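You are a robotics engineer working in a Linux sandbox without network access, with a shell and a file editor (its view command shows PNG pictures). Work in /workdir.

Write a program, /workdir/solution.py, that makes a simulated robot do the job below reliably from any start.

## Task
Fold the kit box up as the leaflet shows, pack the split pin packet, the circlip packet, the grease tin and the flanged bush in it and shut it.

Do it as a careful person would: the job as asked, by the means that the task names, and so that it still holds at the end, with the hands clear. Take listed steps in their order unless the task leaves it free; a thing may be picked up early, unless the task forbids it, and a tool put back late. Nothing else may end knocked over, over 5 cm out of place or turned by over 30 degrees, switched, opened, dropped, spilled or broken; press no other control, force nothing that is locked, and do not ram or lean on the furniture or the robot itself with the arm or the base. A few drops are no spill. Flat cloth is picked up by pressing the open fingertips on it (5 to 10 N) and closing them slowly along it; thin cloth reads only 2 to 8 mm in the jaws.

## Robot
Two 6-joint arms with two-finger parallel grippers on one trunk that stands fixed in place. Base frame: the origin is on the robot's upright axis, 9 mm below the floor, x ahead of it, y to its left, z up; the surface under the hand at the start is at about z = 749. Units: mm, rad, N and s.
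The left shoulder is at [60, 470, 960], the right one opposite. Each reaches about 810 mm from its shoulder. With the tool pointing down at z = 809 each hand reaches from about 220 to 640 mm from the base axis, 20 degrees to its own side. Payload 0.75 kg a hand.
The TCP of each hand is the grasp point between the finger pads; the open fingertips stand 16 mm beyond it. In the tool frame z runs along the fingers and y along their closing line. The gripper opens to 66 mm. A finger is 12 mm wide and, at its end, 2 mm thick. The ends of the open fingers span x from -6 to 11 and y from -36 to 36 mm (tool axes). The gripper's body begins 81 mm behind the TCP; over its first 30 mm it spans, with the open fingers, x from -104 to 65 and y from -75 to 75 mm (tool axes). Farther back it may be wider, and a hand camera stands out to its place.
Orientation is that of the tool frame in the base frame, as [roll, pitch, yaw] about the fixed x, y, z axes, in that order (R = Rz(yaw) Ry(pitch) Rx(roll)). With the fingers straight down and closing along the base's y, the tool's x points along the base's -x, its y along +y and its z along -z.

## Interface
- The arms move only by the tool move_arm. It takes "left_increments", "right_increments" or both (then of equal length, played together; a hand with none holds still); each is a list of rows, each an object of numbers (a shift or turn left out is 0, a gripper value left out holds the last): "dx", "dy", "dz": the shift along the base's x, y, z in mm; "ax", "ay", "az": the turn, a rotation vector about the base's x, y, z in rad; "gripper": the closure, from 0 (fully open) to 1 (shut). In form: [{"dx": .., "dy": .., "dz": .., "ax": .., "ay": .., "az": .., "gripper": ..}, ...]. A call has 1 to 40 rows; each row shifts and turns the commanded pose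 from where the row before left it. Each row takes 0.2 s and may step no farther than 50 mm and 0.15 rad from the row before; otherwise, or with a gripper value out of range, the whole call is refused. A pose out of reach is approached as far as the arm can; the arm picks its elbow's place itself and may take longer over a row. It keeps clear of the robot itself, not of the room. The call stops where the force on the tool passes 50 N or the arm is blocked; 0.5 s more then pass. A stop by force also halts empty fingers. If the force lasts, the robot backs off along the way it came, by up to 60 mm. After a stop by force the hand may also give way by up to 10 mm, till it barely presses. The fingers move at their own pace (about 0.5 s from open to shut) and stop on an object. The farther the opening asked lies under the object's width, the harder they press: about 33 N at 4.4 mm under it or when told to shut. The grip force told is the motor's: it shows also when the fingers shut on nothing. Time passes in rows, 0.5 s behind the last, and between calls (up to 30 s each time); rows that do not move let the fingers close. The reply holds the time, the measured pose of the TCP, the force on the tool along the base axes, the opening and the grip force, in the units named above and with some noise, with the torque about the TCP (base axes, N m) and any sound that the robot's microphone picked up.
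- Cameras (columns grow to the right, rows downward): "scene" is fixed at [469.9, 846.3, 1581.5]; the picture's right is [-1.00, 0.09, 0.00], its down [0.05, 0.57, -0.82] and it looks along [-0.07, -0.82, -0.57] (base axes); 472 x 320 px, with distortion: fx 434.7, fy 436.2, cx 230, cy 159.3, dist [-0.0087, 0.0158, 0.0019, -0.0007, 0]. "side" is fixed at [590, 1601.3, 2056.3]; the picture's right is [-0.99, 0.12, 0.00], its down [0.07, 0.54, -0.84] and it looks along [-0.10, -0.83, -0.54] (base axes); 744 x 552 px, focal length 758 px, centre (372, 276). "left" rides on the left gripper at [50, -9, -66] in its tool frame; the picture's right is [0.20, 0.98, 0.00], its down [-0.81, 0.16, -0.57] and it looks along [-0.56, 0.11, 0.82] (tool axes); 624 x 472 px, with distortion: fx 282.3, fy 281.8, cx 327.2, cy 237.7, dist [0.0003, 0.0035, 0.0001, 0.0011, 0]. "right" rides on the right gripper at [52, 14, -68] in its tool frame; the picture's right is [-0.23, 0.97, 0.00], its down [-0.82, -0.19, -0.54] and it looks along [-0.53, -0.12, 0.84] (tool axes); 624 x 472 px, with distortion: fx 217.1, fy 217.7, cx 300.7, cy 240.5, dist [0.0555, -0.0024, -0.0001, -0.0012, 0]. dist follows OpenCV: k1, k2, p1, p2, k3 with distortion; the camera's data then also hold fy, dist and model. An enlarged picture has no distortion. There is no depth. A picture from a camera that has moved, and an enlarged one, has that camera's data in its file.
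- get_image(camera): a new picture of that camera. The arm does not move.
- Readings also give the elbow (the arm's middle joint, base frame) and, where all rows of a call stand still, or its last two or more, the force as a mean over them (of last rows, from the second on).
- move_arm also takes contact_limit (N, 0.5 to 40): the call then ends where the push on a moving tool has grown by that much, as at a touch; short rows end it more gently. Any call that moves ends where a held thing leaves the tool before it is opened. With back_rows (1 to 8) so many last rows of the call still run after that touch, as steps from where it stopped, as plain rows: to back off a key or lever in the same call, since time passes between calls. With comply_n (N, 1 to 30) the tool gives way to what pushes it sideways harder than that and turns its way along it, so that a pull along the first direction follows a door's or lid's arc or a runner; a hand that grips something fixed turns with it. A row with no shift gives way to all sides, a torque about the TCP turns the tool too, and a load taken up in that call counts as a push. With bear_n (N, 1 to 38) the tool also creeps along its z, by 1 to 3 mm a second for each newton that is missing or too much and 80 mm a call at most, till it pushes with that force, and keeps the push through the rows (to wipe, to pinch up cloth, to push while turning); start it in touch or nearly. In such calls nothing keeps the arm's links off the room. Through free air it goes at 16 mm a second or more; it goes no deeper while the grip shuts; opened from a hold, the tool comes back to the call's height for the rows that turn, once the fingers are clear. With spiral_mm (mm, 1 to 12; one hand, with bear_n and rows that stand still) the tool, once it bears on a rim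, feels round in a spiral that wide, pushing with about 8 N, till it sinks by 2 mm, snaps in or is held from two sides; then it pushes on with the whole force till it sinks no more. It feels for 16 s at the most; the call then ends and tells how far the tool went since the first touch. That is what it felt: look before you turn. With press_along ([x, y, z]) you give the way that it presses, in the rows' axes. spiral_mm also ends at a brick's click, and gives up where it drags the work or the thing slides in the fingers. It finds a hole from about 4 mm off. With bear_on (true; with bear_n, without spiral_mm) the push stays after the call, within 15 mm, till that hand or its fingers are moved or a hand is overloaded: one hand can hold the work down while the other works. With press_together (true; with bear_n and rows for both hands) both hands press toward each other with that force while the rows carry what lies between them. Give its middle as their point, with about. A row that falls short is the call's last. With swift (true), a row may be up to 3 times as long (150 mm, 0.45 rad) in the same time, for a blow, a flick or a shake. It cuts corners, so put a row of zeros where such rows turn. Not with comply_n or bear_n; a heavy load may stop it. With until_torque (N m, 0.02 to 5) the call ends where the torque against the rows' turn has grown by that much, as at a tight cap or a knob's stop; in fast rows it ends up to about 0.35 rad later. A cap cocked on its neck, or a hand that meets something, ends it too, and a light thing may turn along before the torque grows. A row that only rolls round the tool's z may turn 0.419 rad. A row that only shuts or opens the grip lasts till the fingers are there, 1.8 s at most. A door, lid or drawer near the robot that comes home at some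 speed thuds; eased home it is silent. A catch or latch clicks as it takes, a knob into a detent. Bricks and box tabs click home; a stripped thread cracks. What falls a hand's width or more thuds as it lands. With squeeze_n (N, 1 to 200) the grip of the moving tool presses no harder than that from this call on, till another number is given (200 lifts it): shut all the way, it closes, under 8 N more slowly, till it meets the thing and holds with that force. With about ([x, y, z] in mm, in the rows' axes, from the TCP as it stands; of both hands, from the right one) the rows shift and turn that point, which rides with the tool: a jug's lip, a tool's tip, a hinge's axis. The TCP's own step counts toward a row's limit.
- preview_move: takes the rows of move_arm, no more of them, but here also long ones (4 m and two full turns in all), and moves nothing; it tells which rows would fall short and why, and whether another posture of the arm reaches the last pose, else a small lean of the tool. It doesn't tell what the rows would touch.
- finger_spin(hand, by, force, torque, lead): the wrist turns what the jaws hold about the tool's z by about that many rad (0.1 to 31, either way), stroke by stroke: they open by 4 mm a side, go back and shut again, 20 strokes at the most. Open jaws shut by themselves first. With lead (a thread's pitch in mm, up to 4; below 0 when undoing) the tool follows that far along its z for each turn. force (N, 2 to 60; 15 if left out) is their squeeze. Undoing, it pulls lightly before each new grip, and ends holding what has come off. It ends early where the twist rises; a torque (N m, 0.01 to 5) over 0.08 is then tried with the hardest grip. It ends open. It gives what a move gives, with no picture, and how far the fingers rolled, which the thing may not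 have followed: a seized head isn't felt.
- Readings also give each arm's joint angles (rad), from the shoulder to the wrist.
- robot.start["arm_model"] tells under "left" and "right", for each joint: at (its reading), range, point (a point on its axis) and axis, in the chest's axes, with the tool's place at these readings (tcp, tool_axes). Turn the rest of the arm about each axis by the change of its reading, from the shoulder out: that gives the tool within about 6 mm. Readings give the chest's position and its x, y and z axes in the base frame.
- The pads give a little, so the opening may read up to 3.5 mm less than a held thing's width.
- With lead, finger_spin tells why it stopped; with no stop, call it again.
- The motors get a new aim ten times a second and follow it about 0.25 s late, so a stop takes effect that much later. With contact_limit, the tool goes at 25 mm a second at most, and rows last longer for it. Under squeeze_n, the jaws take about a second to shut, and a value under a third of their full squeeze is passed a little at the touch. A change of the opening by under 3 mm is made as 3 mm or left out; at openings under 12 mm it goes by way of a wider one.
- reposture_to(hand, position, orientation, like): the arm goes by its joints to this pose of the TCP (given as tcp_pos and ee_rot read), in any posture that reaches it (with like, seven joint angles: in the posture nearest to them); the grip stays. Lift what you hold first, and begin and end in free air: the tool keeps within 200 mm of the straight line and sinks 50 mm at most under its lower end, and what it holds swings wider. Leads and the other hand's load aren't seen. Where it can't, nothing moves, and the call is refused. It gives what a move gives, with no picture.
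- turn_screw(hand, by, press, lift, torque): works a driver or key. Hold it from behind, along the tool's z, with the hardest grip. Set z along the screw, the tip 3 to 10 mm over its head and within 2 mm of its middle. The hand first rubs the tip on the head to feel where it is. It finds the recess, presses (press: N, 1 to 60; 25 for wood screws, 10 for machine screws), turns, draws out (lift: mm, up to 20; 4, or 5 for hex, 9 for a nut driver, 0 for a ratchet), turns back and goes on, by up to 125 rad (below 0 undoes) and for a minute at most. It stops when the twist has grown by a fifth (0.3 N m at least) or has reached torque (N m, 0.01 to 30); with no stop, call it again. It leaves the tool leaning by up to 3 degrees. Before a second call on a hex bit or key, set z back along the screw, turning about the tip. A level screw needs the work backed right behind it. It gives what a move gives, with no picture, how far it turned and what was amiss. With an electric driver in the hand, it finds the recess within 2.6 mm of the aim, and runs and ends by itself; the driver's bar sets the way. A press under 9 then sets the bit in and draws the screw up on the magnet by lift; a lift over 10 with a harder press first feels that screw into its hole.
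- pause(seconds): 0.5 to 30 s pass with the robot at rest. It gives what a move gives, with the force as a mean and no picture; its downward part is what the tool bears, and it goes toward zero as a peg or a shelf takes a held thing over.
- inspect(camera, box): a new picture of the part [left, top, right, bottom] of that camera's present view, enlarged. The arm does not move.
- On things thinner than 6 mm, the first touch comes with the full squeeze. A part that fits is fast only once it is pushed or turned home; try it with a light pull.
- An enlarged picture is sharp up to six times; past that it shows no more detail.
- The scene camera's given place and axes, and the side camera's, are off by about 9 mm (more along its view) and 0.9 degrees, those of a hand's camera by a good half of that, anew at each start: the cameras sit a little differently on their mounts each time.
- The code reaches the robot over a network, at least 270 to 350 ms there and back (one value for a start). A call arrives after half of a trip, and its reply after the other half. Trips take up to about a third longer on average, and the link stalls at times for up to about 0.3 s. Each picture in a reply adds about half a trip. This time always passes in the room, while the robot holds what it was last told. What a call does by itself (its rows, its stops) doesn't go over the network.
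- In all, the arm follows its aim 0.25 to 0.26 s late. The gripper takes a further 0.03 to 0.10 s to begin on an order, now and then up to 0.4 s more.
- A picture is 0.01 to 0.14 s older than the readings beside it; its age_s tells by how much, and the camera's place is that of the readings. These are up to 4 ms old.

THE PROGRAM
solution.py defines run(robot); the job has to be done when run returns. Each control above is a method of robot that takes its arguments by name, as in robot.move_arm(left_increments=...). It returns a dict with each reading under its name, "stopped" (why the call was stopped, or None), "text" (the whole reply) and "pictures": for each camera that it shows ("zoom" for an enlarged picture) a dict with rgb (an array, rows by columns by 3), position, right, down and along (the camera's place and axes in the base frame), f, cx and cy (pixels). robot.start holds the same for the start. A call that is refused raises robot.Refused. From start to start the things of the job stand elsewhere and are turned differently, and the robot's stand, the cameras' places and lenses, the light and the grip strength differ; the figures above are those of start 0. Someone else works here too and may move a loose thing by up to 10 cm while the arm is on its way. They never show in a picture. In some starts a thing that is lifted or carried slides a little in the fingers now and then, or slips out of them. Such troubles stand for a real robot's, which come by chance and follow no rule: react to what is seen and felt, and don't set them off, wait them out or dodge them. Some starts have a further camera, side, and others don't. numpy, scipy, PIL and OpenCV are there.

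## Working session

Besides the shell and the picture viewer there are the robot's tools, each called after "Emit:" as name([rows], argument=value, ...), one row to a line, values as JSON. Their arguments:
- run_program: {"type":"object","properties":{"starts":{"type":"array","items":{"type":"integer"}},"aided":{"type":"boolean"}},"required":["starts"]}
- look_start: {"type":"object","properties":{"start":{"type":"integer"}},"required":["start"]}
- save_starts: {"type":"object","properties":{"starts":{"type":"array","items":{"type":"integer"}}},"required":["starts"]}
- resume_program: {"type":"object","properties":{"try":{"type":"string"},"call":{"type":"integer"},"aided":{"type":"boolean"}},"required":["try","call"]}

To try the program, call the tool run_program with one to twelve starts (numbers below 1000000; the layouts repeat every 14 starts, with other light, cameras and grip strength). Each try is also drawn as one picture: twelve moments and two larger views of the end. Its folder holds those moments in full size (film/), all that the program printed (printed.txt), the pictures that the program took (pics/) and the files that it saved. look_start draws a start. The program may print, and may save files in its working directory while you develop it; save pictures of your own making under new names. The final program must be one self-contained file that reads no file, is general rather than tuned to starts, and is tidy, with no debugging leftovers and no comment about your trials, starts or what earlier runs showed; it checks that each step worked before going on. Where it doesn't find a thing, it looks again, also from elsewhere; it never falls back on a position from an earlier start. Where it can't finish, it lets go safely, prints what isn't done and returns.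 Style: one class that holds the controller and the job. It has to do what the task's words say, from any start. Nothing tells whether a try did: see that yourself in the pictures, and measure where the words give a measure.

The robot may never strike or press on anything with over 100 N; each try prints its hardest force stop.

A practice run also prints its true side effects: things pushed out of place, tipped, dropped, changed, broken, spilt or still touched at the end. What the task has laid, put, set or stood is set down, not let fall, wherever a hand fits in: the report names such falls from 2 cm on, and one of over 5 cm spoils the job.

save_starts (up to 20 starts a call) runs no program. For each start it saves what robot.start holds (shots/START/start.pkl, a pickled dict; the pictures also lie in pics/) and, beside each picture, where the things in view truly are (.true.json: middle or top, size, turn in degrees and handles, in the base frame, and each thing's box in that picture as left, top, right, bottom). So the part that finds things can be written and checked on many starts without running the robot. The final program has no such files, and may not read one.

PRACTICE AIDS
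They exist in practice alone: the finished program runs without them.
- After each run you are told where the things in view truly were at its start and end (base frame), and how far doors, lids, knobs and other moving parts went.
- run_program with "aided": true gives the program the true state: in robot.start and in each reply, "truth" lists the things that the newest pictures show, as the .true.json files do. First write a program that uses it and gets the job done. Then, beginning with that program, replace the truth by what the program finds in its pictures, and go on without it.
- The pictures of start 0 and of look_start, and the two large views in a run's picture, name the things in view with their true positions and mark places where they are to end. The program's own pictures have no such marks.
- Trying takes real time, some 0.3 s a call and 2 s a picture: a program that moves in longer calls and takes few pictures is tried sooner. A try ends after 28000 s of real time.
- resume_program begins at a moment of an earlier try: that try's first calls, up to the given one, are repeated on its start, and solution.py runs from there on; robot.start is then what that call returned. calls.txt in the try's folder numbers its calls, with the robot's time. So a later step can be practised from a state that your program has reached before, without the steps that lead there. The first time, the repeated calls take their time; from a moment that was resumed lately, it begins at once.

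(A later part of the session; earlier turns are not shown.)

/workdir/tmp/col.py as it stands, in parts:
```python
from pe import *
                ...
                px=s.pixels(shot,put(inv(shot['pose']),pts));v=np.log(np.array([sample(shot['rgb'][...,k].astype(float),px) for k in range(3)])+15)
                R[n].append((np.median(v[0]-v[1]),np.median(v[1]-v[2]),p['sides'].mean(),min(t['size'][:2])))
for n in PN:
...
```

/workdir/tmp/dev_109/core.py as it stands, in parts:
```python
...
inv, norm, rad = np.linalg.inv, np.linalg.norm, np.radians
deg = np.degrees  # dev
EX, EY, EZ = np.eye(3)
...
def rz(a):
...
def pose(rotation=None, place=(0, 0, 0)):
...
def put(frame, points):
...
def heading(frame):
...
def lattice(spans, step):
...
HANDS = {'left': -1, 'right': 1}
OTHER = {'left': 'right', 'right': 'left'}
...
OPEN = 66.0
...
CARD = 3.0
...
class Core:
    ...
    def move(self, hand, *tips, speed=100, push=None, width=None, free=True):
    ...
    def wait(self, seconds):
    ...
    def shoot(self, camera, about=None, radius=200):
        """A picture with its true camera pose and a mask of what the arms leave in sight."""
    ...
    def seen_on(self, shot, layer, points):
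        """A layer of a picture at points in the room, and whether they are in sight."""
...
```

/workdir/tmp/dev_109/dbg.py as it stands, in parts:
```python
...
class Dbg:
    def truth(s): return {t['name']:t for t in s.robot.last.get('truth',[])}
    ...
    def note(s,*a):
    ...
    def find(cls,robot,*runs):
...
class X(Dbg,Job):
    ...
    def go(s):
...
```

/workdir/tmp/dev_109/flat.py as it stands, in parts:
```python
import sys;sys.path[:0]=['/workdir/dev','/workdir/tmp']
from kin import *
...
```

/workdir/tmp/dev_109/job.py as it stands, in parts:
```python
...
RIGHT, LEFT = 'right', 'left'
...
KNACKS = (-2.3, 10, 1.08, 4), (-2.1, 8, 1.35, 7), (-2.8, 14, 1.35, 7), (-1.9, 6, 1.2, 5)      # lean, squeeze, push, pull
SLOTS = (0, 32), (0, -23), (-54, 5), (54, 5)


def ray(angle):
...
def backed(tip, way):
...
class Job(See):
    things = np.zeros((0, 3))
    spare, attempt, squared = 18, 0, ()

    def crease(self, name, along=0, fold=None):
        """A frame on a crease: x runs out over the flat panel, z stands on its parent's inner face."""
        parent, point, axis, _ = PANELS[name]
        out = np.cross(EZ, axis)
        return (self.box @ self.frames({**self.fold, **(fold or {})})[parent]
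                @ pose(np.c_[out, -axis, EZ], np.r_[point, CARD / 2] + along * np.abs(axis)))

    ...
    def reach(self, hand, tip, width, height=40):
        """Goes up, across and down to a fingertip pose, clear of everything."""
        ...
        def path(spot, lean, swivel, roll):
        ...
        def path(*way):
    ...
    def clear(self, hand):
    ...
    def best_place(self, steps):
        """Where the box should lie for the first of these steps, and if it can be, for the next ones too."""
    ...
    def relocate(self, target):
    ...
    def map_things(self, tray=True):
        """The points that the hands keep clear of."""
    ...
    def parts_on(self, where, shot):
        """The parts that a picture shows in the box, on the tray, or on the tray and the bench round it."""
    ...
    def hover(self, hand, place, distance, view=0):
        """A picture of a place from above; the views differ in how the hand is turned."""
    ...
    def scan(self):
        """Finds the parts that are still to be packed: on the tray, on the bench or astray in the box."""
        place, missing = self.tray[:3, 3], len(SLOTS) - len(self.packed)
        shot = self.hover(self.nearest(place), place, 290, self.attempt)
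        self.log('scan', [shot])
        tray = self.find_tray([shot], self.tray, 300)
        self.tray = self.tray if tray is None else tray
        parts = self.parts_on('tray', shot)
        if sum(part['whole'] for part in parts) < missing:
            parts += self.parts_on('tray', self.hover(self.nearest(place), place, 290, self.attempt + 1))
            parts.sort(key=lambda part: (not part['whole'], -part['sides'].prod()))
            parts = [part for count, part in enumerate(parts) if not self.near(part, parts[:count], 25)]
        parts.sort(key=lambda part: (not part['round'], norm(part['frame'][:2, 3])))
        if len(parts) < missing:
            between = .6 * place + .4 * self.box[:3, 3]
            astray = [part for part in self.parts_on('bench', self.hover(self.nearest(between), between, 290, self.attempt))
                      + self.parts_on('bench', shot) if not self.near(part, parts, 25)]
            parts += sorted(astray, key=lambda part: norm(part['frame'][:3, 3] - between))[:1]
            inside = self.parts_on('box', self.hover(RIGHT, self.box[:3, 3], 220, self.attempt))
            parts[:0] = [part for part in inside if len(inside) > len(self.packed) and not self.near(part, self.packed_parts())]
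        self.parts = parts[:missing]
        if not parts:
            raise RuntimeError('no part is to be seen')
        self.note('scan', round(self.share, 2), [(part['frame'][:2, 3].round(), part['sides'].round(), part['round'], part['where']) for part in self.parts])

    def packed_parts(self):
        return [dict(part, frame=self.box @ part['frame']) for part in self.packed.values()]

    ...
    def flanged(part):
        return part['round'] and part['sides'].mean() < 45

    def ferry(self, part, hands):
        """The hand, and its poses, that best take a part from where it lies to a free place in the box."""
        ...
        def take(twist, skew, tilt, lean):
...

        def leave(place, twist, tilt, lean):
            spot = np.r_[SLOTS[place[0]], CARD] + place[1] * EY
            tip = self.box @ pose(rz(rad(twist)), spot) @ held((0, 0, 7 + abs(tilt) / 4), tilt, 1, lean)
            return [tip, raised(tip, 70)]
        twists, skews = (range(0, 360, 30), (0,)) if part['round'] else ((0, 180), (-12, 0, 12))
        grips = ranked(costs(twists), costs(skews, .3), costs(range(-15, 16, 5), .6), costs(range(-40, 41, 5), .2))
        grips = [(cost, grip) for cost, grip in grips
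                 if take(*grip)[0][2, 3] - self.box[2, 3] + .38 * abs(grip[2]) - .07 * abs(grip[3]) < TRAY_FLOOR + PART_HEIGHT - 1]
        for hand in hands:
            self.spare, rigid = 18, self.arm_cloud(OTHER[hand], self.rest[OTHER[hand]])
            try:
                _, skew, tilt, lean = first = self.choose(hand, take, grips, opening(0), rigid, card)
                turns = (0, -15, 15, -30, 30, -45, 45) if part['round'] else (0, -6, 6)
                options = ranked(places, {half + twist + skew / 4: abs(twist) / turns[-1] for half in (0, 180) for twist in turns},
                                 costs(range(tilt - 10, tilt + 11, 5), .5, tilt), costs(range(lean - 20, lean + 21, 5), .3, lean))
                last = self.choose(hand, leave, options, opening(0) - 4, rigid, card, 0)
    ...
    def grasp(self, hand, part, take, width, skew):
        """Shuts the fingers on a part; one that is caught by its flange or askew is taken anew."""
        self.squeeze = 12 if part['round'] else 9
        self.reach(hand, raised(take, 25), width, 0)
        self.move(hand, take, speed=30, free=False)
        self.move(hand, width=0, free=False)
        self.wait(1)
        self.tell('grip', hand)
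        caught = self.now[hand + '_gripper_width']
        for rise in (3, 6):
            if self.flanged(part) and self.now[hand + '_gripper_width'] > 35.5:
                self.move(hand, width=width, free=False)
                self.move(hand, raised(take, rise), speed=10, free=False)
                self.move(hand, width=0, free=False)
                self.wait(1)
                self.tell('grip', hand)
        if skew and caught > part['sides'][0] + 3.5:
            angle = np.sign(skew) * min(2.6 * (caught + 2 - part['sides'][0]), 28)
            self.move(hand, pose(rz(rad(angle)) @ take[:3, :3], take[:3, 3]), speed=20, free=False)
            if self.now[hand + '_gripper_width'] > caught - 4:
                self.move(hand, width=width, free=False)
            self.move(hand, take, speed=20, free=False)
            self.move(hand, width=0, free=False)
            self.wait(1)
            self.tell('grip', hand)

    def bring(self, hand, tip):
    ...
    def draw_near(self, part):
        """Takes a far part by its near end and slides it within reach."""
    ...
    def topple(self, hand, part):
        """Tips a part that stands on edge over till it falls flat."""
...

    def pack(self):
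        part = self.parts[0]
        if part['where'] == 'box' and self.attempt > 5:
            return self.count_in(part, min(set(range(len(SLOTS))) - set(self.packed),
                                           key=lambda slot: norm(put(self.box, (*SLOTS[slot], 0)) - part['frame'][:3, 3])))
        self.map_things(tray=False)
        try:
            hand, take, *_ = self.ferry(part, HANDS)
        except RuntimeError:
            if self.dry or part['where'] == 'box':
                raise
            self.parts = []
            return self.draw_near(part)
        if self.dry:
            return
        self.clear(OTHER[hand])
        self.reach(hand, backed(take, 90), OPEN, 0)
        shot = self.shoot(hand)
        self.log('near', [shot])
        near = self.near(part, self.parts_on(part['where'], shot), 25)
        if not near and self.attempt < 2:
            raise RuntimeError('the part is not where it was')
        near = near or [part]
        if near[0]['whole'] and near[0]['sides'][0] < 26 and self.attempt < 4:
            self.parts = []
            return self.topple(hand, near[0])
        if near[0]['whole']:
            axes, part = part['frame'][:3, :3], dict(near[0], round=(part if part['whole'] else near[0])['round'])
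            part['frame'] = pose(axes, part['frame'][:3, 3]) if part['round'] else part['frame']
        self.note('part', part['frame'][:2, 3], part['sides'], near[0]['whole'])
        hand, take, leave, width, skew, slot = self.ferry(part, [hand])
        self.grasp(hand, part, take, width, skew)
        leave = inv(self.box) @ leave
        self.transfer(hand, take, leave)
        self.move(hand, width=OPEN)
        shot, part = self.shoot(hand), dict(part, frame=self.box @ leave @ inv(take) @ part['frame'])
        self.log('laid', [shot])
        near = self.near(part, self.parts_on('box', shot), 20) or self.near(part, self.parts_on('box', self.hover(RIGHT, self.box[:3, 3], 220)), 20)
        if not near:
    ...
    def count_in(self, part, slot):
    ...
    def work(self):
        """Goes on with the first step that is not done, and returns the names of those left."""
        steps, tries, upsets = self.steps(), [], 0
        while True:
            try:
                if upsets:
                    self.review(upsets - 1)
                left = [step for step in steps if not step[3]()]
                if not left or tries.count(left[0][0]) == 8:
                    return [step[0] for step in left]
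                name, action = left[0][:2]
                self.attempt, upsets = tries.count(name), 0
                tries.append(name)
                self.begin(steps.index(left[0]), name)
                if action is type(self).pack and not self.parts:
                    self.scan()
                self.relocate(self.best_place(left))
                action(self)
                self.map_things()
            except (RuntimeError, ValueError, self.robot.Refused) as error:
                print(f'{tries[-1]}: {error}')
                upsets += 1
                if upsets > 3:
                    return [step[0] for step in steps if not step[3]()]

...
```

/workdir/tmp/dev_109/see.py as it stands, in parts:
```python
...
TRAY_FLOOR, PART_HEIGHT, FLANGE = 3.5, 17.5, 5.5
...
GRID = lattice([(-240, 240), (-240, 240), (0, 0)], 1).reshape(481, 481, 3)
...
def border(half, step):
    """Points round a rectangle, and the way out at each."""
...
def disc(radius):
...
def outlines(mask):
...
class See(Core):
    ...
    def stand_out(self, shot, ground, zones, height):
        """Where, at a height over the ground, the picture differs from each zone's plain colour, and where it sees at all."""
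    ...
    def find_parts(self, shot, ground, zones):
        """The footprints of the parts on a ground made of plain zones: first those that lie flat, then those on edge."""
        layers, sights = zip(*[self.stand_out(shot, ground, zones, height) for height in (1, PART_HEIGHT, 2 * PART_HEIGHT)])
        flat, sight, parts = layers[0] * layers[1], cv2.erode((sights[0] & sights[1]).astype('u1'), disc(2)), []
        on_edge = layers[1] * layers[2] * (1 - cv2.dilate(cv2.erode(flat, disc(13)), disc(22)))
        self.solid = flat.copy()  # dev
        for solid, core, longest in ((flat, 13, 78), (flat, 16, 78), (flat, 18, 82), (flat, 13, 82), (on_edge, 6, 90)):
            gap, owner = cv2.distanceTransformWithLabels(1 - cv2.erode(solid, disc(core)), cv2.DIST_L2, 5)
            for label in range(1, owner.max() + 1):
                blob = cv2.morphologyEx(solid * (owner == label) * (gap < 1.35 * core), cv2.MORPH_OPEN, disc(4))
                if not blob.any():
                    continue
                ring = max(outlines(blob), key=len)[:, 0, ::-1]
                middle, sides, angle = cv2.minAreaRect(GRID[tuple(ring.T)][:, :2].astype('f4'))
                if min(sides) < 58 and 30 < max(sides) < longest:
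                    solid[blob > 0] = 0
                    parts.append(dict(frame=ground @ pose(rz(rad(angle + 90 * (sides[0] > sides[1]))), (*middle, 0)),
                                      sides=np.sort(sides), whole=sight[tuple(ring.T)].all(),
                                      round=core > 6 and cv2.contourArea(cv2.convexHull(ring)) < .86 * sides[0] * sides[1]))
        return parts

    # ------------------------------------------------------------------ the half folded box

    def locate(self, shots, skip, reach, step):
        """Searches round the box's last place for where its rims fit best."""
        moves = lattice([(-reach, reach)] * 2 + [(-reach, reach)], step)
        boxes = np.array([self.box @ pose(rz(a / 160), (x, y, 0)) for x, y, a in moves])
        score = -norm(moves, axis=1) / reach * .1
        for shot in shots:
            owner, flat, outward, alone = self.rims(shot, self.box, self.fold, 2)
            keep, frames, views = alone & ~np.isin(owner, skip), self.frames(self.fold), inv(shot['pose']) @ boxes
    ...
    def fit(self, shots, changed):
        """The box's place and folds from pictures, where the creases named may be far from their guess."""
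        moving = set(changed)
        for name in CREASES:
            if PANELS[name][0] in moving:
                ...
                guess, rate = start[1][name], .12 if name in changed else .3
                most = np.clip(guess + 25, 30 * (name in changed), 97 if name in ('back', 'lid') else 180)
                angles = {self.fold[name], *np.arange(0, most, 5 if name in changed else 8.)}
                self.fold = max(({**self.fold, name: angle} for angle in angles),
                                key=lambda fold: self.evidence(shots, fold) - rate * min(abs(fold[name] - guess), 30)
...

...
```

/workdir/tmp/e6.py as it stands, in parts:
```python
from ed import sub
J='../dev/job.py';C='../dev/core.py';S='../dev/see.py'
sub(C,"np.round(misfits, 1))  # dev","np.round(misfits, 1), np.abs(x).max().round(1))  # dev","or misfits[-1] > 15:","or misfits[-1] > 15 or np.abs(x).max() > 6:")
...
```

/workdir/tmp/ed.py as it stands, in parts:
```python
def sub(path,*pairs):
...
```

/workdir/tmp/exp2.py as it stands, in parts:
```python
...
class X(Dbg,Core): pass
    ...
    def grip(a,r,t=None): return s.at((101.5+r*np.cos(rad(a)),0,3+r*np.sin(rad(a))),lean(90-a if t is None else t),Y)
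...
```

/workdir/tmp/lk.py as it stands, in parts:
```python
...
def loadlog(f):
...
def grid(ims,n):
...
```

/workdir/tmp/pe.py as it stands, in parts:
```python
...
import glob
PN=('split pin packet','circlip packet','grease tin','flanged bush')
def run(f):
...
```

```bash
cd /workdir/tmp; python - <<'E'
from ed import sub
sub('../dev/see.py',
"""    # ------------------------------------------------------------------ the half folded box
""",'''    def relief(self, shots, grid):
        """The height at which the pictures agree best over each place of a grid in the box, and the hue there."""
        levels, scores, hues = np.arange(0, 80, 3), [], []
        for level in levels:
            points = put(self.box, grid + level * EZ)
            views, sights = map(np.array, zip(*[self.seen_on(shot, 'light', points) for shot in shots]))
            views = sights * np.array([view - cv2.blur(view, (7, 7)) for view in views])
            own, count = (views ** 2).sum(0), sights.sum(0)
            scores.append(cv2.blur(views.sum(0) ** 2 - own, (13, 13)) / (cv2.blur((count - 1) * own, (13, 13)) + 2e-3))
            hues.append((sights * [self.seen_on(shot, 'hue', points)[0] for shot in shots]).sum(0) / np.maximum(count, 1))
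        best = np.argmax(scores, 0)
        return levels[best] * (np.max(scores, 0) > .45), np.take_along_axis(np.array(hues), best[None], 0)[0]

    # ------------------------------------------------------------------ the half folded box
''')
E
cat > hp.py <<'E'
from pe import *
import time
ims=[]
for f in sorted(glob.glob(sys.argv[1])):
    s,d=loadlog(f);t=time.time();G=GRID[90:391,130:361];h,hue=s.relief(d['shots'],G);print(time.time()-t)
    ims+=[cv2.resize(x['rgb'],(320,242)) for x in d['shots']]+[cv2.applyColorMap((h.T[::-1]*3).astype('u1'),cv2.COLORMAP_JET)[...,::-1],cv2.applyColorMap(np.clip(hue.T[::-1]*500+80,0,255).astype('u1'),cv2.COLORMAP_JET)[...,::-1]]
grid(ims,5)
E
cp ../runs/109_start237/state_604.pkl ../runs/110_start237/; python hp.py '../runs/110_start237/log*heap.pkl'
```

```text
1.0858745574951172
1.0673744678497314
```

View /workdir/tmp/m.png

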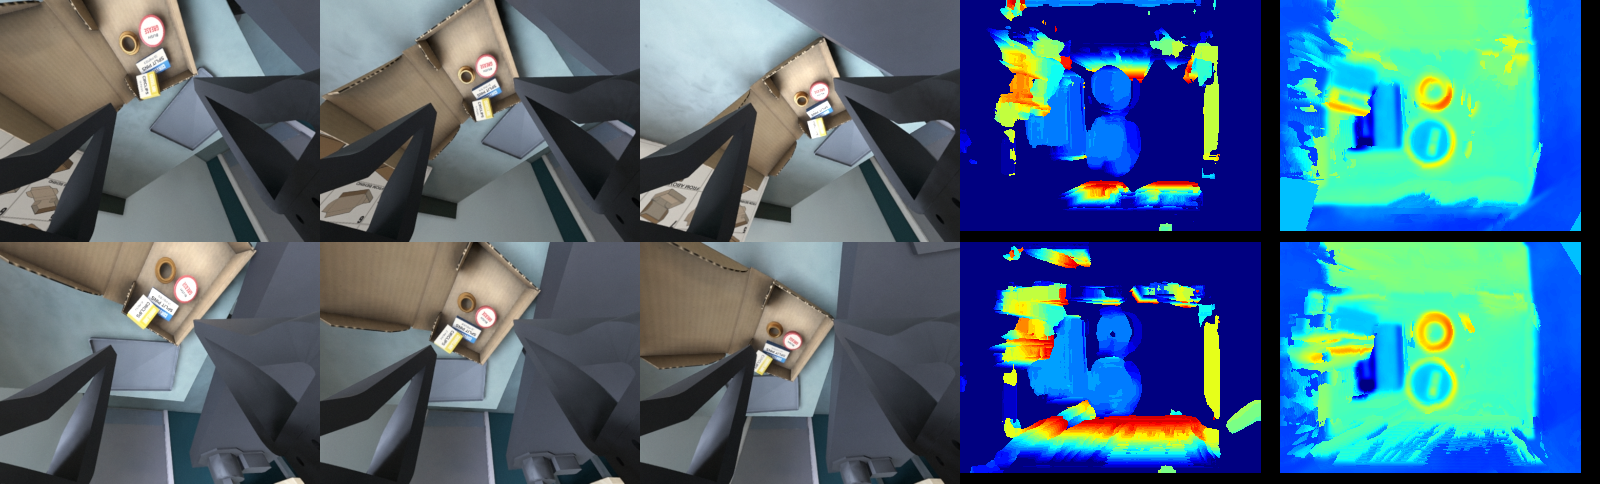

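```bash
cd /workdir/tmp; cat > hp2.py <<'E'
from pe import *
ims=[];S=[]
for f in sorted(glob.glob(sys.argv[1])):
    s,d=loadlog(f);S+=d['shots']
S+=[x for x in loadlog('../runs/109_start237/log_0604_review.pkl')[1]['shots'] if x['name']=='right'][-1:]
G=GRID[90:391,130:361]
for sel in (S[:6],[S[0],S[2],S[4]],[S[1],S[3],S[5]]):
    h,hue=s.relief(sel,G)
    ims+=[cv2.applyColorMap((h.T[::-1]*3).astype('u1'),cv2.COLORMAP_JET)[...,::-1],cv2.applyColorMap(np.clip(hue.T[::-1]*500+80,0,255).astype('u1'),cv2.COLORMAP_JET)[...,::-1]]
print([put(inv(s.box),x['pose'][:3,3]).round() for x in S], put(inv(s.box)@d['off'],d['things']['circlip packet']['centre']))
zone=[(np.abs(GRID - 3 * EY) < (115, 80, 1)).all(2)]
for z in range(5,65,10):
    o=[s.stand_out(x,s.box,zone,z) for x in S[:6]];a=sum(x[0] for x in o)/np.maximum(sum(x[1]*1 for x in o),1)
    ims.append(cv2.applyColorMap((a[90:391,130:361].T[::-1]*255).astype('u1'),cv2.COLORMAP_JET)[...,::-1])
grid(ims,6)
E
python hp2.py '../runs/110_start237/log*heap.pkl'
```

```text
[array([  3., -27., 309.]), array([ 72., -29., 310.]), array([140., -33., 308.]), array([-11.,  50., 309.]), array([ 61.,  47., 309.]), array([134.,  44., 309.]), array([ 69.,  18., 359.])] [-80.71  31.79  46.13]
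```

View /workdir/tmp/m.png

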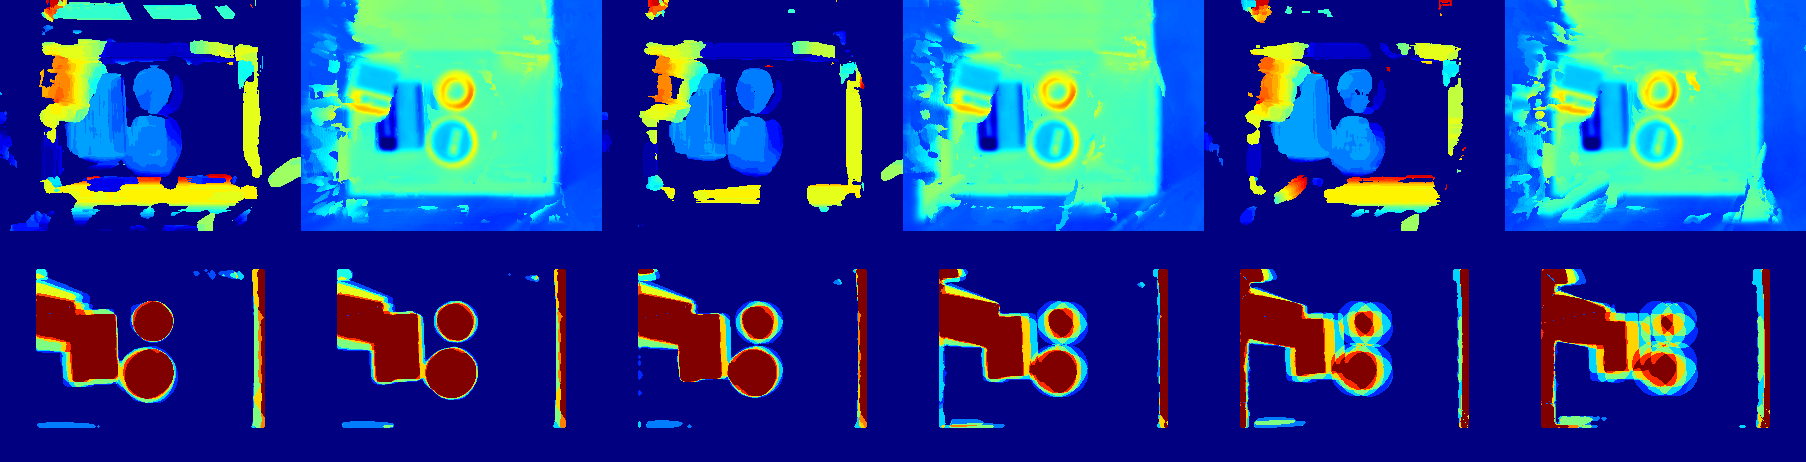

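```bash
cd /workdir/tmp; python - <<'E'
from ed import sub
sub('../dev/see.py',
"""                    parts.append(dict(frame=ground @ pose(rz(rad(angle + 90 * (sides[0] > sides[1]))), (*middle, 0)),
                                      sides=np.sort(sides), whole=sight[tuple(ring.T)].all(),
""","""                    frame = ground @ pose(rz(rad(angle + 90 * (sides[0] > sides[1]))), (*middle, 0))
                    top = self.seen_on(shot, 'hue', put(frame, border((13, 13), 2)[0] + PART_HEIGHT * EZ))[0]
                    parts.append(dict(frame=frame, sides=np.sort(sides), whole=sight[tuple(ring.T)].all(), hue=np.median(top),
""",
"""    # ------------------------------------------------------------------ the half folded box
""",'''    def find_heaped(self, shots, part):
        """A part that has fallen on others or against a wall; the band on its label shows how it is turned."""
        grid = lattice([(-99, 99), (-66, 72), (0, 0)], 1).reshape(199, -1, 3)
        height, hue = self.relief(shots, grid)
        high = ((height > CARD + PART_HEIGHT + 7) & (np.abs(hue - np.median(hue)) > .05)).astype('u1')
        high = cv2.morphologyEx(cv2.morphologyEx(high, cv2.MORPH_CLOSE, disc(3)), cv2.MORPH_OPEN, disc(5))
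        self.solid = high, height, hue  # dev
        if high.sum() < 300:
            return []
        blob = cv2.fillConvexPoly(0 * high, cv2.convexHull(max(outlines(high), key=cv2.contourArea)), 1) > 0
        across = np.angle((np.tensordot([1, 1j], np.gradient(hue), 1)[blob] ** 2).sum()) / 2
        foot = grid[blob].mean(0) + (np.median(height[blob]) - PART_HEIGHT - 4) * EZ
        return [dict(part, frame=self.box @ pose(rz(across), foot), where='heap')]

    # ------------------------------------------------------------------ the half folded box
''',
"""                most = np.clip(guess + 25, 30 * (name in changed), 97 if name in ('back', 'lid') else 180)
                angles = {self.fold[name], *np.arange(0, most, 5 if name in changed else 8.)}
""","""                most = min(guess + 25.5, 97 if name in ('back', 'lid') else 180)
                angles = {self.fold[name], *np.arange(min(guess, 0), most, 5 if name in changed else 8.)}
""")
sub('../dev/job.py',
"spare, attempt, squared = 18, 0, ()","spare, attempt, squared, taken = 18, 0, (), None",
"""            inside = self.parts_on('box', self.hover(RIGHT, self.box[:3, 3], 220, self.attempt))
            parts[:0] = [part for part in inside if len(inside) > len(self.packed) and not self.near(part, self.packed_parts())]
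""","""            parts[:0] = self.fallen_in() if self.taken else []
""",
"""    def packed_parts(self):""",'''    def fallen_in(self):
        """The parts in the box that were not laid there."""
        shots = [self.hover(RIGHT, put(self.box, (x, 0, 0)), 200, self.attempt + view) for x, view in ((-70, 0), (70, 0), (0, 1), (0, 2))]
        self.log('heap', shots)
        inside = max((self.parts_on('box', shot) for shot in shots[::-1]), key=len)
        return self.find_heaped(shots, self.taken) or [
            part for part in inside if len(inside) > len(self.packed) and not self.near(part, self.packed_parts())]

    def packed_parts(self):''',
"return part['round'] and part['sides'].mean() < 45","return part['round'] and part['sides'].mean() < 47 and part['hue'] > .06",
"""                 if take(*grip)[0][2, 3] - self.box[2, 3] + .38 * abs(grip[2]) - .07 * abs(grip[3]) < TRAY_FLOOR + PART_HEIGHT - 1]""",
"""                 if (take(*grip)[0] - part['frame'])[2, 3] + .38 * abs(grip[2]) - .07 * abs(grip[3]) < PART_HEIGHT - 1]""",
"""        self.squeeze = 12 if part['round'] else 9
""","""        self.squeeze, self.taken = 12 if part['round'] else 10, part
""",
("    def pack(self):","        self.note('part', part"),'''    def pack(self):
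        part = self.parts[0]
        if part['where'] in INSIDE and self.attempt > 5:
            return self.count_in(part, min(set(range(len(SLOTS))) - set(self.packed),
                                           key=lambda slot: norm(put(self.box, (*SLOTS[slot], 0)) - part['frame'][:3, 3])))
        self.map_things(tray=False)
        try:
            hand, take, *_ = self.ferry(part, HANDS)
        except RuntimeError:
            if self.dry or part['where'] in INSIDE:
                raise
            self.parts = []
            return self.draw_near(part)
        if self.dry:
            return
        self.clear(OTHER[hand])
        self.reach(hand, backed(take, 90), OPEN, 0)
        if part['where'] != 'heap':
            shot = self.shoot(hand)
            self.log('near', [shot])
            near = self.near(part, self.parts_on(part['where'], shot), 25)
            if not near and self.attempt < 2:
                raise RuntimeError('the part is not where it was')
            near = (near or [part])[0]
            if near['whole'] and near['sides'][0] < 26 and self.attempt < 4:
                self.parts = []
                return self.topple(hand, near)
            if near['whole']:
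                axes, part = part['frame'][:3, :3], dict(near, round=(part if part['whole'] else near)['round'])
                part['frame'] = pose(axes, part['frame'][:3, 3]) if part['round'] else part['frame']
''',
"""                self.relocate(self.best_place(left))
""","""                if not any(part['where'] in INSIDE for part in self.parts):
                    self.relocate(self.best_place(left))
""",
"SLOTS = (0, 32), (0, -23), (-54, 5), (54, 5)\n","SLOTS = (0, 32), (0, -23), (-54, 5), (54, 5)\nINSIDE = 'box', 'heap'\n")
sub('col.py',"np.median(v[0]-v[1]),np.median(v[1]-v[2])","p['hue'],p['round']*1.")
E
cat > hp.py <<'E'
from pe import *
ims=[];J=lambda a:cv2.applyColorMap(np.clip(a.T[::-1],0,255).astype('u1'),cv2.COLORMAP_JET)[...,::-1]
L=[loadlog(f) for a in sys.argv[1:] for f in sorted(glob.glob(f'../runs/{a}*/log*heap.pkl'))]
if sys.argv[1]=='110': L[0][1]['shots']=[L[0][1]['shots'][0],L[0][1]['shots'][2],L[1][1]['shots'][1]];del L[1]
for s,d in L:
    p=s.find_heaped(d['shots'],{});m,h,hue=s.solid
    print([(put(inv(s.box),q['frame'][:3,3]).round(),round(deg(heading(inv(s.box)@q['frame'])))) for q in p],{n[:4]:(put(inv(s.box)@d['off'],t['centre']).round().tolist(),round(t['yaw']-deg(heading(s.box)))%180-90) for n,t in d['things'].items() if n in PN})
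    ims+=[cv2.resize(d['shots'][-1]['rgb'][:300,130:530],(266,200)),J(h*3),J(hue*500+80),J(m*200)]
grid(ims,4)
E
python hp.py 110; python col.py | cut -c1-60
```

```text
[(array([-64.,  40.,  24.]), -26)] {'spli': ([-53.0, 5.0, 13.0], 2), 'circ': ([-81.0, 32.0, 46.0], 76), 'grea': ([1.0, -20.0, 12.0], -12), 'flan': ([3.0, 32.0, 12.0], 87)}
split pin packet 86
[[-0.08, -0.07, -0.03, -0.0, 0.0], [0.0, 0.0, 0.0, 0.0, 1.0]
circlip packet 70
[[-0.05, -0.05, -0.01, 0.02, 0.02], [0.0, 0.0, 0.0, 1.0, 1.0
grease tin 60
[[-0.05, -0.03, -0.01, 0.03, 0.08], [1.0, 1.0, 1.0, 1.0, 1.0
flanged bush 52
[[0.14, 0.16, 0.19, 0.25, 0.27], [1.0, 1.0, 1.0, 1.0, 1.0], 
```

```bash
cd /workdir/tmp; sed -i "s/part\['hue'\] > .06/part['hue'] > .1/" ../dev/job.py; python hp.py 110 >/dev/null; python -c "
import cv2;a=cv2.imread('m.png');cv2.imwrite('m.png',cv2.resize(a,None,fx=1.5,fy=1.5))"
```

```text
(no output)
```

View /workdir/tmp/m.png

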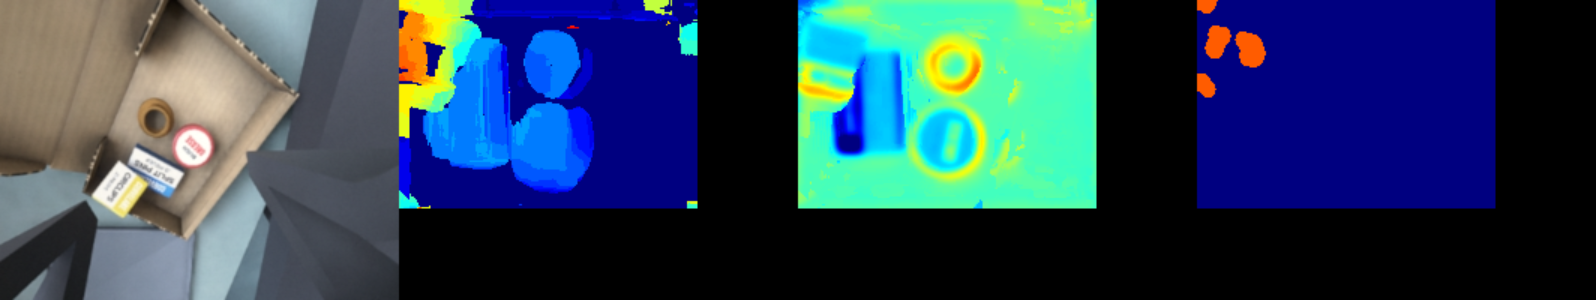

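```bash
cd /workdir/tmp; python - <<'E'
from ed import sub
sub('../dev/see.py',("    def relief(self","    # ------------------------------------------------------------------ the half folded box"),
'''    def relief(self, shots, grid):
        """The height at which the pictures agree best over each place of a grid in the box; zero where they do not."""
        levels, scores = np.arange(0, 80, 3), []
        for level in levels:
            views, sights = map(np.array, zip(*[self.seen_on(shot, 'light', put(self.box, grid + level * EZ)) for shot in shots]))
            views = sights * np.array([view - cv2.blur(view, (7, 7)) for view in views])
            own = (views ** 2).sum(0)
            scores.append(cv2.blur(views.sum(0) ** 2 - own, (13, 13)) / (cv2.blur((sights.sum(0) - 1) * own, (13, 13)) + 2e-3))
        return levels[np.argmax(scores, 0)] * (np.max(scores, 0) > .4)

    def find_heaped(self, shots, part):
        """A part that has fallen on others or against a wall; the band on its label shows how it is turned."""
        grid = lattice([(-92, 92), (-55, 59), (0, 0)], 1).reshape(185, -1, 3)
        height = self.relief(shots, grid)
        high = height > CARD + PART_HEIGHT + 7
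        solid = cv2.morphologyEx(cv2.morphologyEx(high.astype('u1'), cv2.MORPH_CLOSE, disc(7)), cv2.MORPH_OPEN, disc(8), borderValue=0)
        self.solid = solid, height, 0 * height  # dev
        if not solid.any():
            return []
        blob = cv2.fillConvexPoly(0 * solid, cv2.convexHull(max(outlines(solid), key=cv2.contourArea)), 1) > 0
        slope = np.linalg.lstsq((grid + EZ)[blob & high], height[blob & high], rcond=None)[0]
        top = grid + ((grid + EZ) @ slope)[..., None] * EZ
        middle = top[blob].mean(0)
        hue = max((self.seen_on(shot, 'hue', put(self.box, top)) for shot in shots), key=lambda view: view[1][blob].sum())[0]
        self.solid = blob, height, hue  # dev
        across = np.angle((np.tensordot([1, 1j], np.gradient(hue), 1)[norm(top - middle, axis=2) < 16] ** 2).sum()) / 2
        return [dict(part, frame=self.box @ pose(rz(across), middle - (PART_HEIGHT + 4) * EZ), where='heap')]

''')
E
python hp.py 110; cat > ../solution.py <<'E'
import sys,os;sys.path[:0]=['/workdir/dev']
from dbg import *
@guarded
def run(robot):
    s=X.find(robot,'109');s.last=15
    s.taken=dict(sides=np.array([44.,52]),round=False,whole=True,hue=0)
    s.go()
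E
```

```text
[(array([-73.,  32.,  28.]), 75)] {'spli': ([-53.0, 5.0, 13.0], 2), 'circ': ([-81.0, 32.0, 46.0], 76), 'grea': ([1.0, -20.0, 12.0], -12), 'flan': ([3.0, 32.0, 12.0], 87)}
```

Emit:
resume_program(try="109_start237", call=604, aided=true)

```text
start 237: the program ran to its end; ended at 1483 s after 32 calls; force stops 0; side effects: circlip packet was let fall 4 cm into its place; picture: runs/111_start237/film.png
truly, at the start (base frame, mm): kit box middle [362.0, -285.0, 732.0], turned -101.0 degrees; split pin packet middle [444.0, 26.0, 744.0], turned -66.0 degrees; kit box inside top [364.0, -285.0, 733.0], turned -101.0 degrees; circlip packet middle [462.0, -73.0, 743.0], turned 149.0 degrees; grease tin middle [371.0, 33.0, 743.0], turned -152.0 degrees; flanged bush middle [349.0, -57.0, 743.0], turned -143.0 degrees; kit box back wall middle [457.0, -304.0, 732.0], turned to -0.0 degrees (shut 90.0, open 0.0); kit box front wall middle [268.0, -265.0, 732.0], turned to -0.0 degrees (shut 90.0, open 0.0); kit box left side middle [387.0, -161.0, 732.0], turned to 0.0 degrees (shut 90.0, open 0.0); service kit tray middle [405.0, -4.0, 737.0], turned -95.0 degrees; kit box wall top middle [241.0, -260.0, 732.0], turned to -0.0 degrees (shut 90.0, open 0.0); kit box left back ear middle [481.0, -180.0, 732.0], turned to 0.0 degrees (shut 90.0, open 0.0); kit box left front ear middle [292.0, -142.0, 732.0], turned to -0.0 degrees (shut 90.0, open 0.0); kit box right side middle [337.0, -408.0, 732.0], turned to 0.0 degrees (shut 90.0, open 0.0); kit box inner wall middle [214.0, -254.0, 732.0], turned to -0.0 degrees (shut 90.0, open 0.0); kit box right back ear middle [431.0, -427.0, 732.0], turned to 0.0 degrees (shut 90.0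, open 0.0)
truly, at the end (base frame, mm): kit box middle [297.0, -230.0, 732.0], turned -124.0 degrees; split pin packet middle [331.0, -189.0, 743.0], turned -32.0 degrees; kit box inside top [299.0, -231.0, 733.0], turned -124.0 degrees; circlip packet middle [369.0, -181.0, 776.0], turned 42.0 degrees; grease tin middle [280.0, -219.0, 742.0], turned -46.0 degrees; flanged bush middle [322.0, -250.0, 742.0], turned 53.0 degrees; kit box left back ear middle [397.0, -208.0, 756.0], turned to 85.8 degrees (shut 90.0, open 0.0); kit box left side middle [354.0, -145.0, 756.0], turned to 89.8 degrees (shut 90.0, open 0.0); kit box left lid wing middle [475.0, -237.0, 821.0], turned to 101.0 degrees (shut 90.0, open 0.0); kit box back wall middle [372.0, -280.0, 747.0], turned to 39.5 degrees (shut 90.0, open 0.0); kit box wall top middle [240.0, -191.0, 780.0], turned to 93.7 degrees (shut 90.0, open 0.0); kit box lid middle [430.0, -320.0, 805.0], turned to 0.2 degrees (shut 90.0, open 0.0); kit box inner wall middle [244.0, -193.0, 756.0], turned to 85.5 degrees (shut 90.0, open 0.0); kit box front wall middle [238.0, -189.0, 756.0], turned to 89.4 degrees (shut 90.0, open 0.0); kit box right back ear middle [314.0, -330.0, 756.0], turned to 85.7 degrees (shut 90.0, open 0.0); kit box lid flap middle [474.0, -349.0, 868.0], turned to 45.8 degrees (shut 90.0, open 0.0)
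truly, parts that move: kit box back wall turns from 90 (shut) to 0 (open) degrees: -0 at the start, -0 to 39.5 on the way, 39.5 at the end; kit box front wall turns from 90 (shut) to 0 (open) degrees: -0 at the start, -0 to 89.4 on the way, 89.4 at the end; kit box left side turns from 90 (shut) to 0 (open) degrees: 0 at the start, 0 to 89.8 on the way, 89.8 at the end; kit box wall top turns from 90 (shut) to 0 (open) degrees: -0 at the start, -0 to 93.7 on the way, 93.7 at the end; kit box left back ear turns from 90 (shut) to 0 (open) degrees: 0 at the start, 0 to 85.8 on the way, 85.8 at the end; kit box left front ear turns from 90 (shut) to 0 (open) degrees: -0 at the start, -0 to -0 on the way, -0 at the end; kit box right side turns from 90 (shut) to 0 (open) degrees: 0 at the start, 0 to 89.6 on the way, 89.6 at the end; kit box inner wall turns from 90 (shut) to 0 (open) degrees: -0 at the start, -0 to 85.5 on the way, 85.5 at the end
ERROR UnboundLocalError("cannot access local variable 'near' where it is not associated with a value") [('run', 7), ('go', 129), ('work', 1324), ('pack', 1261)]
```

```bash
cd /workdir; python tmp/st.py 111 14 . | cut -c1-200 | head -40
```

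```text
== 237
choose r (5, 0) 18
choose r (5, 60) 18
choose r (0, 0) 18
choose r (0, 0) 18
choose r (0, 0) 18
choose r (0, 60) 18
choose r (0, -60) 18
scan 0.65 [(array([369, -186]), array([44, 52]), False, 'heap')]
{'limits': 714}
choose r (180, 0, 0, 0) card 5
choose r ((3, 0), 180, 0, 0) card 6
ERROR UnboundLocalError("cannot access local variable 'near' where it is not associated with a value") [('run', 7), ('go', 129), ('work', 1324), ('pack', 1261)]
```

```bash
cd /workdir; sed -i "s/part\['sides'\], near\[0\]\['whole'\])/part['sides'])/" dev/job.py; cat > solution.py <<'E'
import sys,os;sys.path[:0]=['/workdir/dev']
from dbg import *
class Y(X):
    drop=None
    def transfer(s,hand,take,leave):
        if s.drop is None: return super().transfer(hand,take,leave)
        x,y,a=s.drop;s.drop=None
        s.bring(hand,s.box@pose(rz(rad(a))@leave[:3,:3],(x,y,12)));s.move(hand,width=OPEN);s.wait(1);s.shoot(hand)
        print('  DROP',{n[:4]:(put(inv(s.box)@s.off,t['centre']).round().tolist(),t.get('tilt')) for n,t in s.truth().items() if n[:3] in ('spl','cir','gre','fla')})
        raise RuntimeError('dropped')
@guarded
def run(robot):
    s=Y.find(robot,'109');s.last=15;s.most=7
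    s.taken=dict(sides=np.array([44.,52]),round=False,whole=True,hue=0)
    for slot,drop in ((None,None),(3,(25,0,20)),(3,(-50,10,40)),(3,(82,0,0)),(1,(-30,10,0)),(0,(50,10,0)),(2,(-20,-35,30)),(3,(30,62,0))):
        if drop:
            p=s.packed.pop(slot);s.parts=[dict(p,frame=s.box@p['frame'],where='box')];s.drop=drop
        try: s.go()
        except SystemError: pass
        if len(s.packed)<4: break
E
cp solution.py tmp/drv_drop.py
```

```text
(no output)
```

Emit:
resume_program(try="109_start237", call=604, aided=true)

```text
start 237: the program ran to its end; ended at 2644 s after 667 calls; force stops 0; side effects: kit clips was dropped, not set down; circlip packet was let fall 5 cm into its place; picture: runs/112_start237/film.png
truly, at the start (base frame, mm): kit box middle [362.0, -285.0, 732.0], turned -101.0 degrees; split pin packet middle [444.0, 26.0, 744.0], turned -66.0 degrees; kit box inside top [364.0, -285.0, 733.0], turned -101.0 degrees; circlip packet middle [462.0, -73.0, 743.0], turned 149.0 degrees; grease tin middle [371.0, 33.0, 743.0], turned -152.0 degrees; flanged bush middle [349.0, -57.0, 743.0], turned -143.0 degrees; kit box back wall middle [457.0, -304.0, 732.0], turned to -0.0 degrees (shut 90.0, open 0.0); kit box front wall middle [268.0, -265.0, 732.0], turned to -0.0 degrees (shut 90.0, open 0.0); kit box left side middle [387.0, -161.0, 732.0], turned to 0.0 degrees (shut 90.0, open 0.0); service kit tray middle [405.0, -4.0, 737.0], turned -95.0 degrees; kit box wall top middle [241.0, -260.0, 732.0], turned to -0.0 degrees (shut 90.0, open 0.0); kit box left back ear middle [481.0, -180.0, 732.0], turned to 0.0 degrees (shut 90.0, open 0.0); kit box left front ear middle [292.0, -142.0, 732.0], turned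 to -0.0 degrees (shut 90.0, open 0.0); kit box right side middle [337.0, -408.0, 732.0], turned to 0.0 degrees (shut 90.0, open 0.0); kit box inner wall middle [214.0, -254.0, 732.0], turned to -0.0 degrees (shut 90.0, open 0.0); kit box right back ear middle [431.0, -427.0, 732.0], turned to 0.0 degrees (shut 90.0, open 0.0)
truly, at the end (base frame, mm): kit box middle [351.0, -218.0, 732.0], turned -111.0 degrees; split pin packet middle [384.0, -145.0, 743.0], turned -21.0 degrees; kit box inside top [352.0, -218.0, 733.0], turned -111.0 degrees; circlip packet middle [321.0, -291.0, 742.0], turned -21.0 degrees; grease tin middle [333.0, -172.0, 742.0], turned -2.0 degrees; flanged bush middle [398.0, -194.0, 742.0], turned 63.0 degrees; kit box right lid wing middle [461.0, -362.0, 818.0], turned to 99.6 degrees (shut 90.0, open 0.0); kit box lid flap middle [555.0, -298.0, 862.0], turned to 45.8 degrees (shut 90.0, open 0.0); kit box lid middle [503.0, -277.0, 802.0], turned to -0.4 degrees (shut 90.0, open 0.0); kit box left lid wing middle [529.0, -187.0, 818.0], turned to 100.8 degrees (shut 90.0, open 0.0); kit box wall top middle [287.0, -193.0, 780.0], turned to 93.5 degrees (shut 90.0, open 0.0); kit box right back ear middle [389.0, -312.0, 756.0], turned to 85.4 degrees (shut 90.0, open 0.0); kit box right side middle [314.0, -312.0, 756.0], turned to 89.6 degrees (shut 90.0, open 0.0); kit box back wall middle [436.0, -251.0, 747.0], turned to 37.5 degrees (shut 90.0, open 0.0); kit box inner wall middle [291.0, -194.0, 756.0], turned to 85.6 degrees (shut 90.0, open 0.0); kit box left back ear middle [443.0, -174.0, 756.0], turned to 86.5 degrees (shut 90.0, open 0.0)
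truly, parts that move: kit box back wall turns from 90 (shut) to 0 (open) degrees: -0 at the start, -0 to 39.5 on the way, 37.5 at the end; kit box front wall turns from 90 (shut) to 0 (open) degrees: -0 at the start, -0 to 89.6 on the way, 89.4 at the end; kit box left side turns from 90 (shut) to 0 (open) degrees: 0 at the start, 0 to 91 on the way, 90.5 at the end; kit box wall top turns from 90 (shut) to 0 (open) degrees: -0 at the start, -0 to 93.7 on the way, 93.5 at the end; kit box left back ear turns from 90 (shut) to 0 (open) degrees: 0 at the start, 0 to 87.2 on the way, 86.5 at the end; kit box left front ear turns from 90 (shut) to 0 (open) degrees: -0 at the start, -0 to 89.6 on the way, 89.6 at the end; kit box right side turns from 90 (shut) to 0 (open) degrees: 0 at the start, 0 to 89.6 on the way, 89.6 at the end; kit box inner wall turns from 90 (shut) to 0 (open) degrees: -0 at the start, -0 to 85.6 on the way, 85.6 at the end
fold the right back ear: the hands have no room
fold the right back ear: the hands have no room
fold the right back ear: the hands have no room
fold the right back ear: the hands have no room
```

```bash
cd /workdir; python tmp/st.py 112 14 'DROP|scan|grip|laid|seen|pack|slip|ERR' | sed 's/array//g' | cut -c1-190 | head -70
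```

```text
== 237
scan 0.65 [(([369, -186]), ([44, 52]), False, 'heap')]
[639] grip: box[0 1 0] | r [-72 32 32] e[1 0 -2] F[1 0 2] w43 g8
[646] laid:  | r [53 6 9 ] e[-1 1 1 ] F[0 0 8] w42 g9
seen [53 20 3 ] [43 52]
[662] grip: box[4 -1 0] | r [54 19 7] e[1 0 -1] F[0 -1 5] w40 g9
DROP {'spli': ([-48, 5, 13], 0), 'circ': ([51, 8, 24], 90), 'grea': ([4, -20, 12], 0), 'flan': ([5, 32, 12], 0)}
pack part 4 of 4: dropped
scan 1 [(([280, -271]), ([43, 51]), False, 'heap')]
[719] grip:  | r [45 5 27] e[2 0 -2] F[-1 0 1] w19 g8
[727] laid: box[-3 -1 0] y1 t0 | r [52 5 11 ] e[-2 0 3 ] F[1 0 16] w18 g8
seen [52 4 3] [20 54]
scan 0.69 [(([265, -247]), ([43, 51]), False, 'heap')]
[773] grip: box[-4 -8 0] y1 t0 | r [27 -17 21] e[-4 4 4 ] F[2 2 17] w0 g18
pack part 4 of 4: the right hand has no hold
scan 0.66 [(([347, -163]), ([43, 51]), False, 'heap')]
[825] grip: box[24 11 0] y4 t0 back=38 | r [-79 8 27] e[1 0 -2] F[0 1 0] w4 g12
pack part 4 of 4: the right hand has no hold
scan 0.66 [(([285, -225]), ([48, 49]), True, 'box')]
[874] grip: box[-31 9 0] y-2 t0 | r [-32 -21 21 ] e[-13 1 13 ] F[0 -1 27] w0 g4
pack part 4 of 4: the right hand has no hold
scan 0.69 [(([292, -253]), ([44, 53]), False, 'box')]
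[927] grip: box[-1 -1 0] | r [30 -5 7] e[0 1 -1] F[-1 0 1] w40 g9
[935] laid:  | r [54 4 8 ] e[0 0 0 ] F[0 0 1] w40 g8
seen [55 4 3 ] [44 51]
[950] grip: box[7 1 0] y1 t0 | r [56 6 7 ] e[1 0 -1 ] F[1 0 7] w40 g8
DROP {'spli': ([-61, -1, 13], 0), 'circ': ([84, 0, 12], 180), 'grea': ([-21, -31, 12], 0), 'flan': ([3, 37, 12], 0)}
pack part 4 of 4: dropped
scan 0.71 [(([272, -300]), ([43, 52]), False, 'box')]
[1013] grip: box[-4 0 0] | r [76 -3 8] e[0 1 0] F[0 0 3] w44 g8
[1020] laid: box[-25 8 0] | r [55 6 8] e[1 1 0] F[0 1 0] w43 g9
seen [54 6 3 ] [42 51]
```

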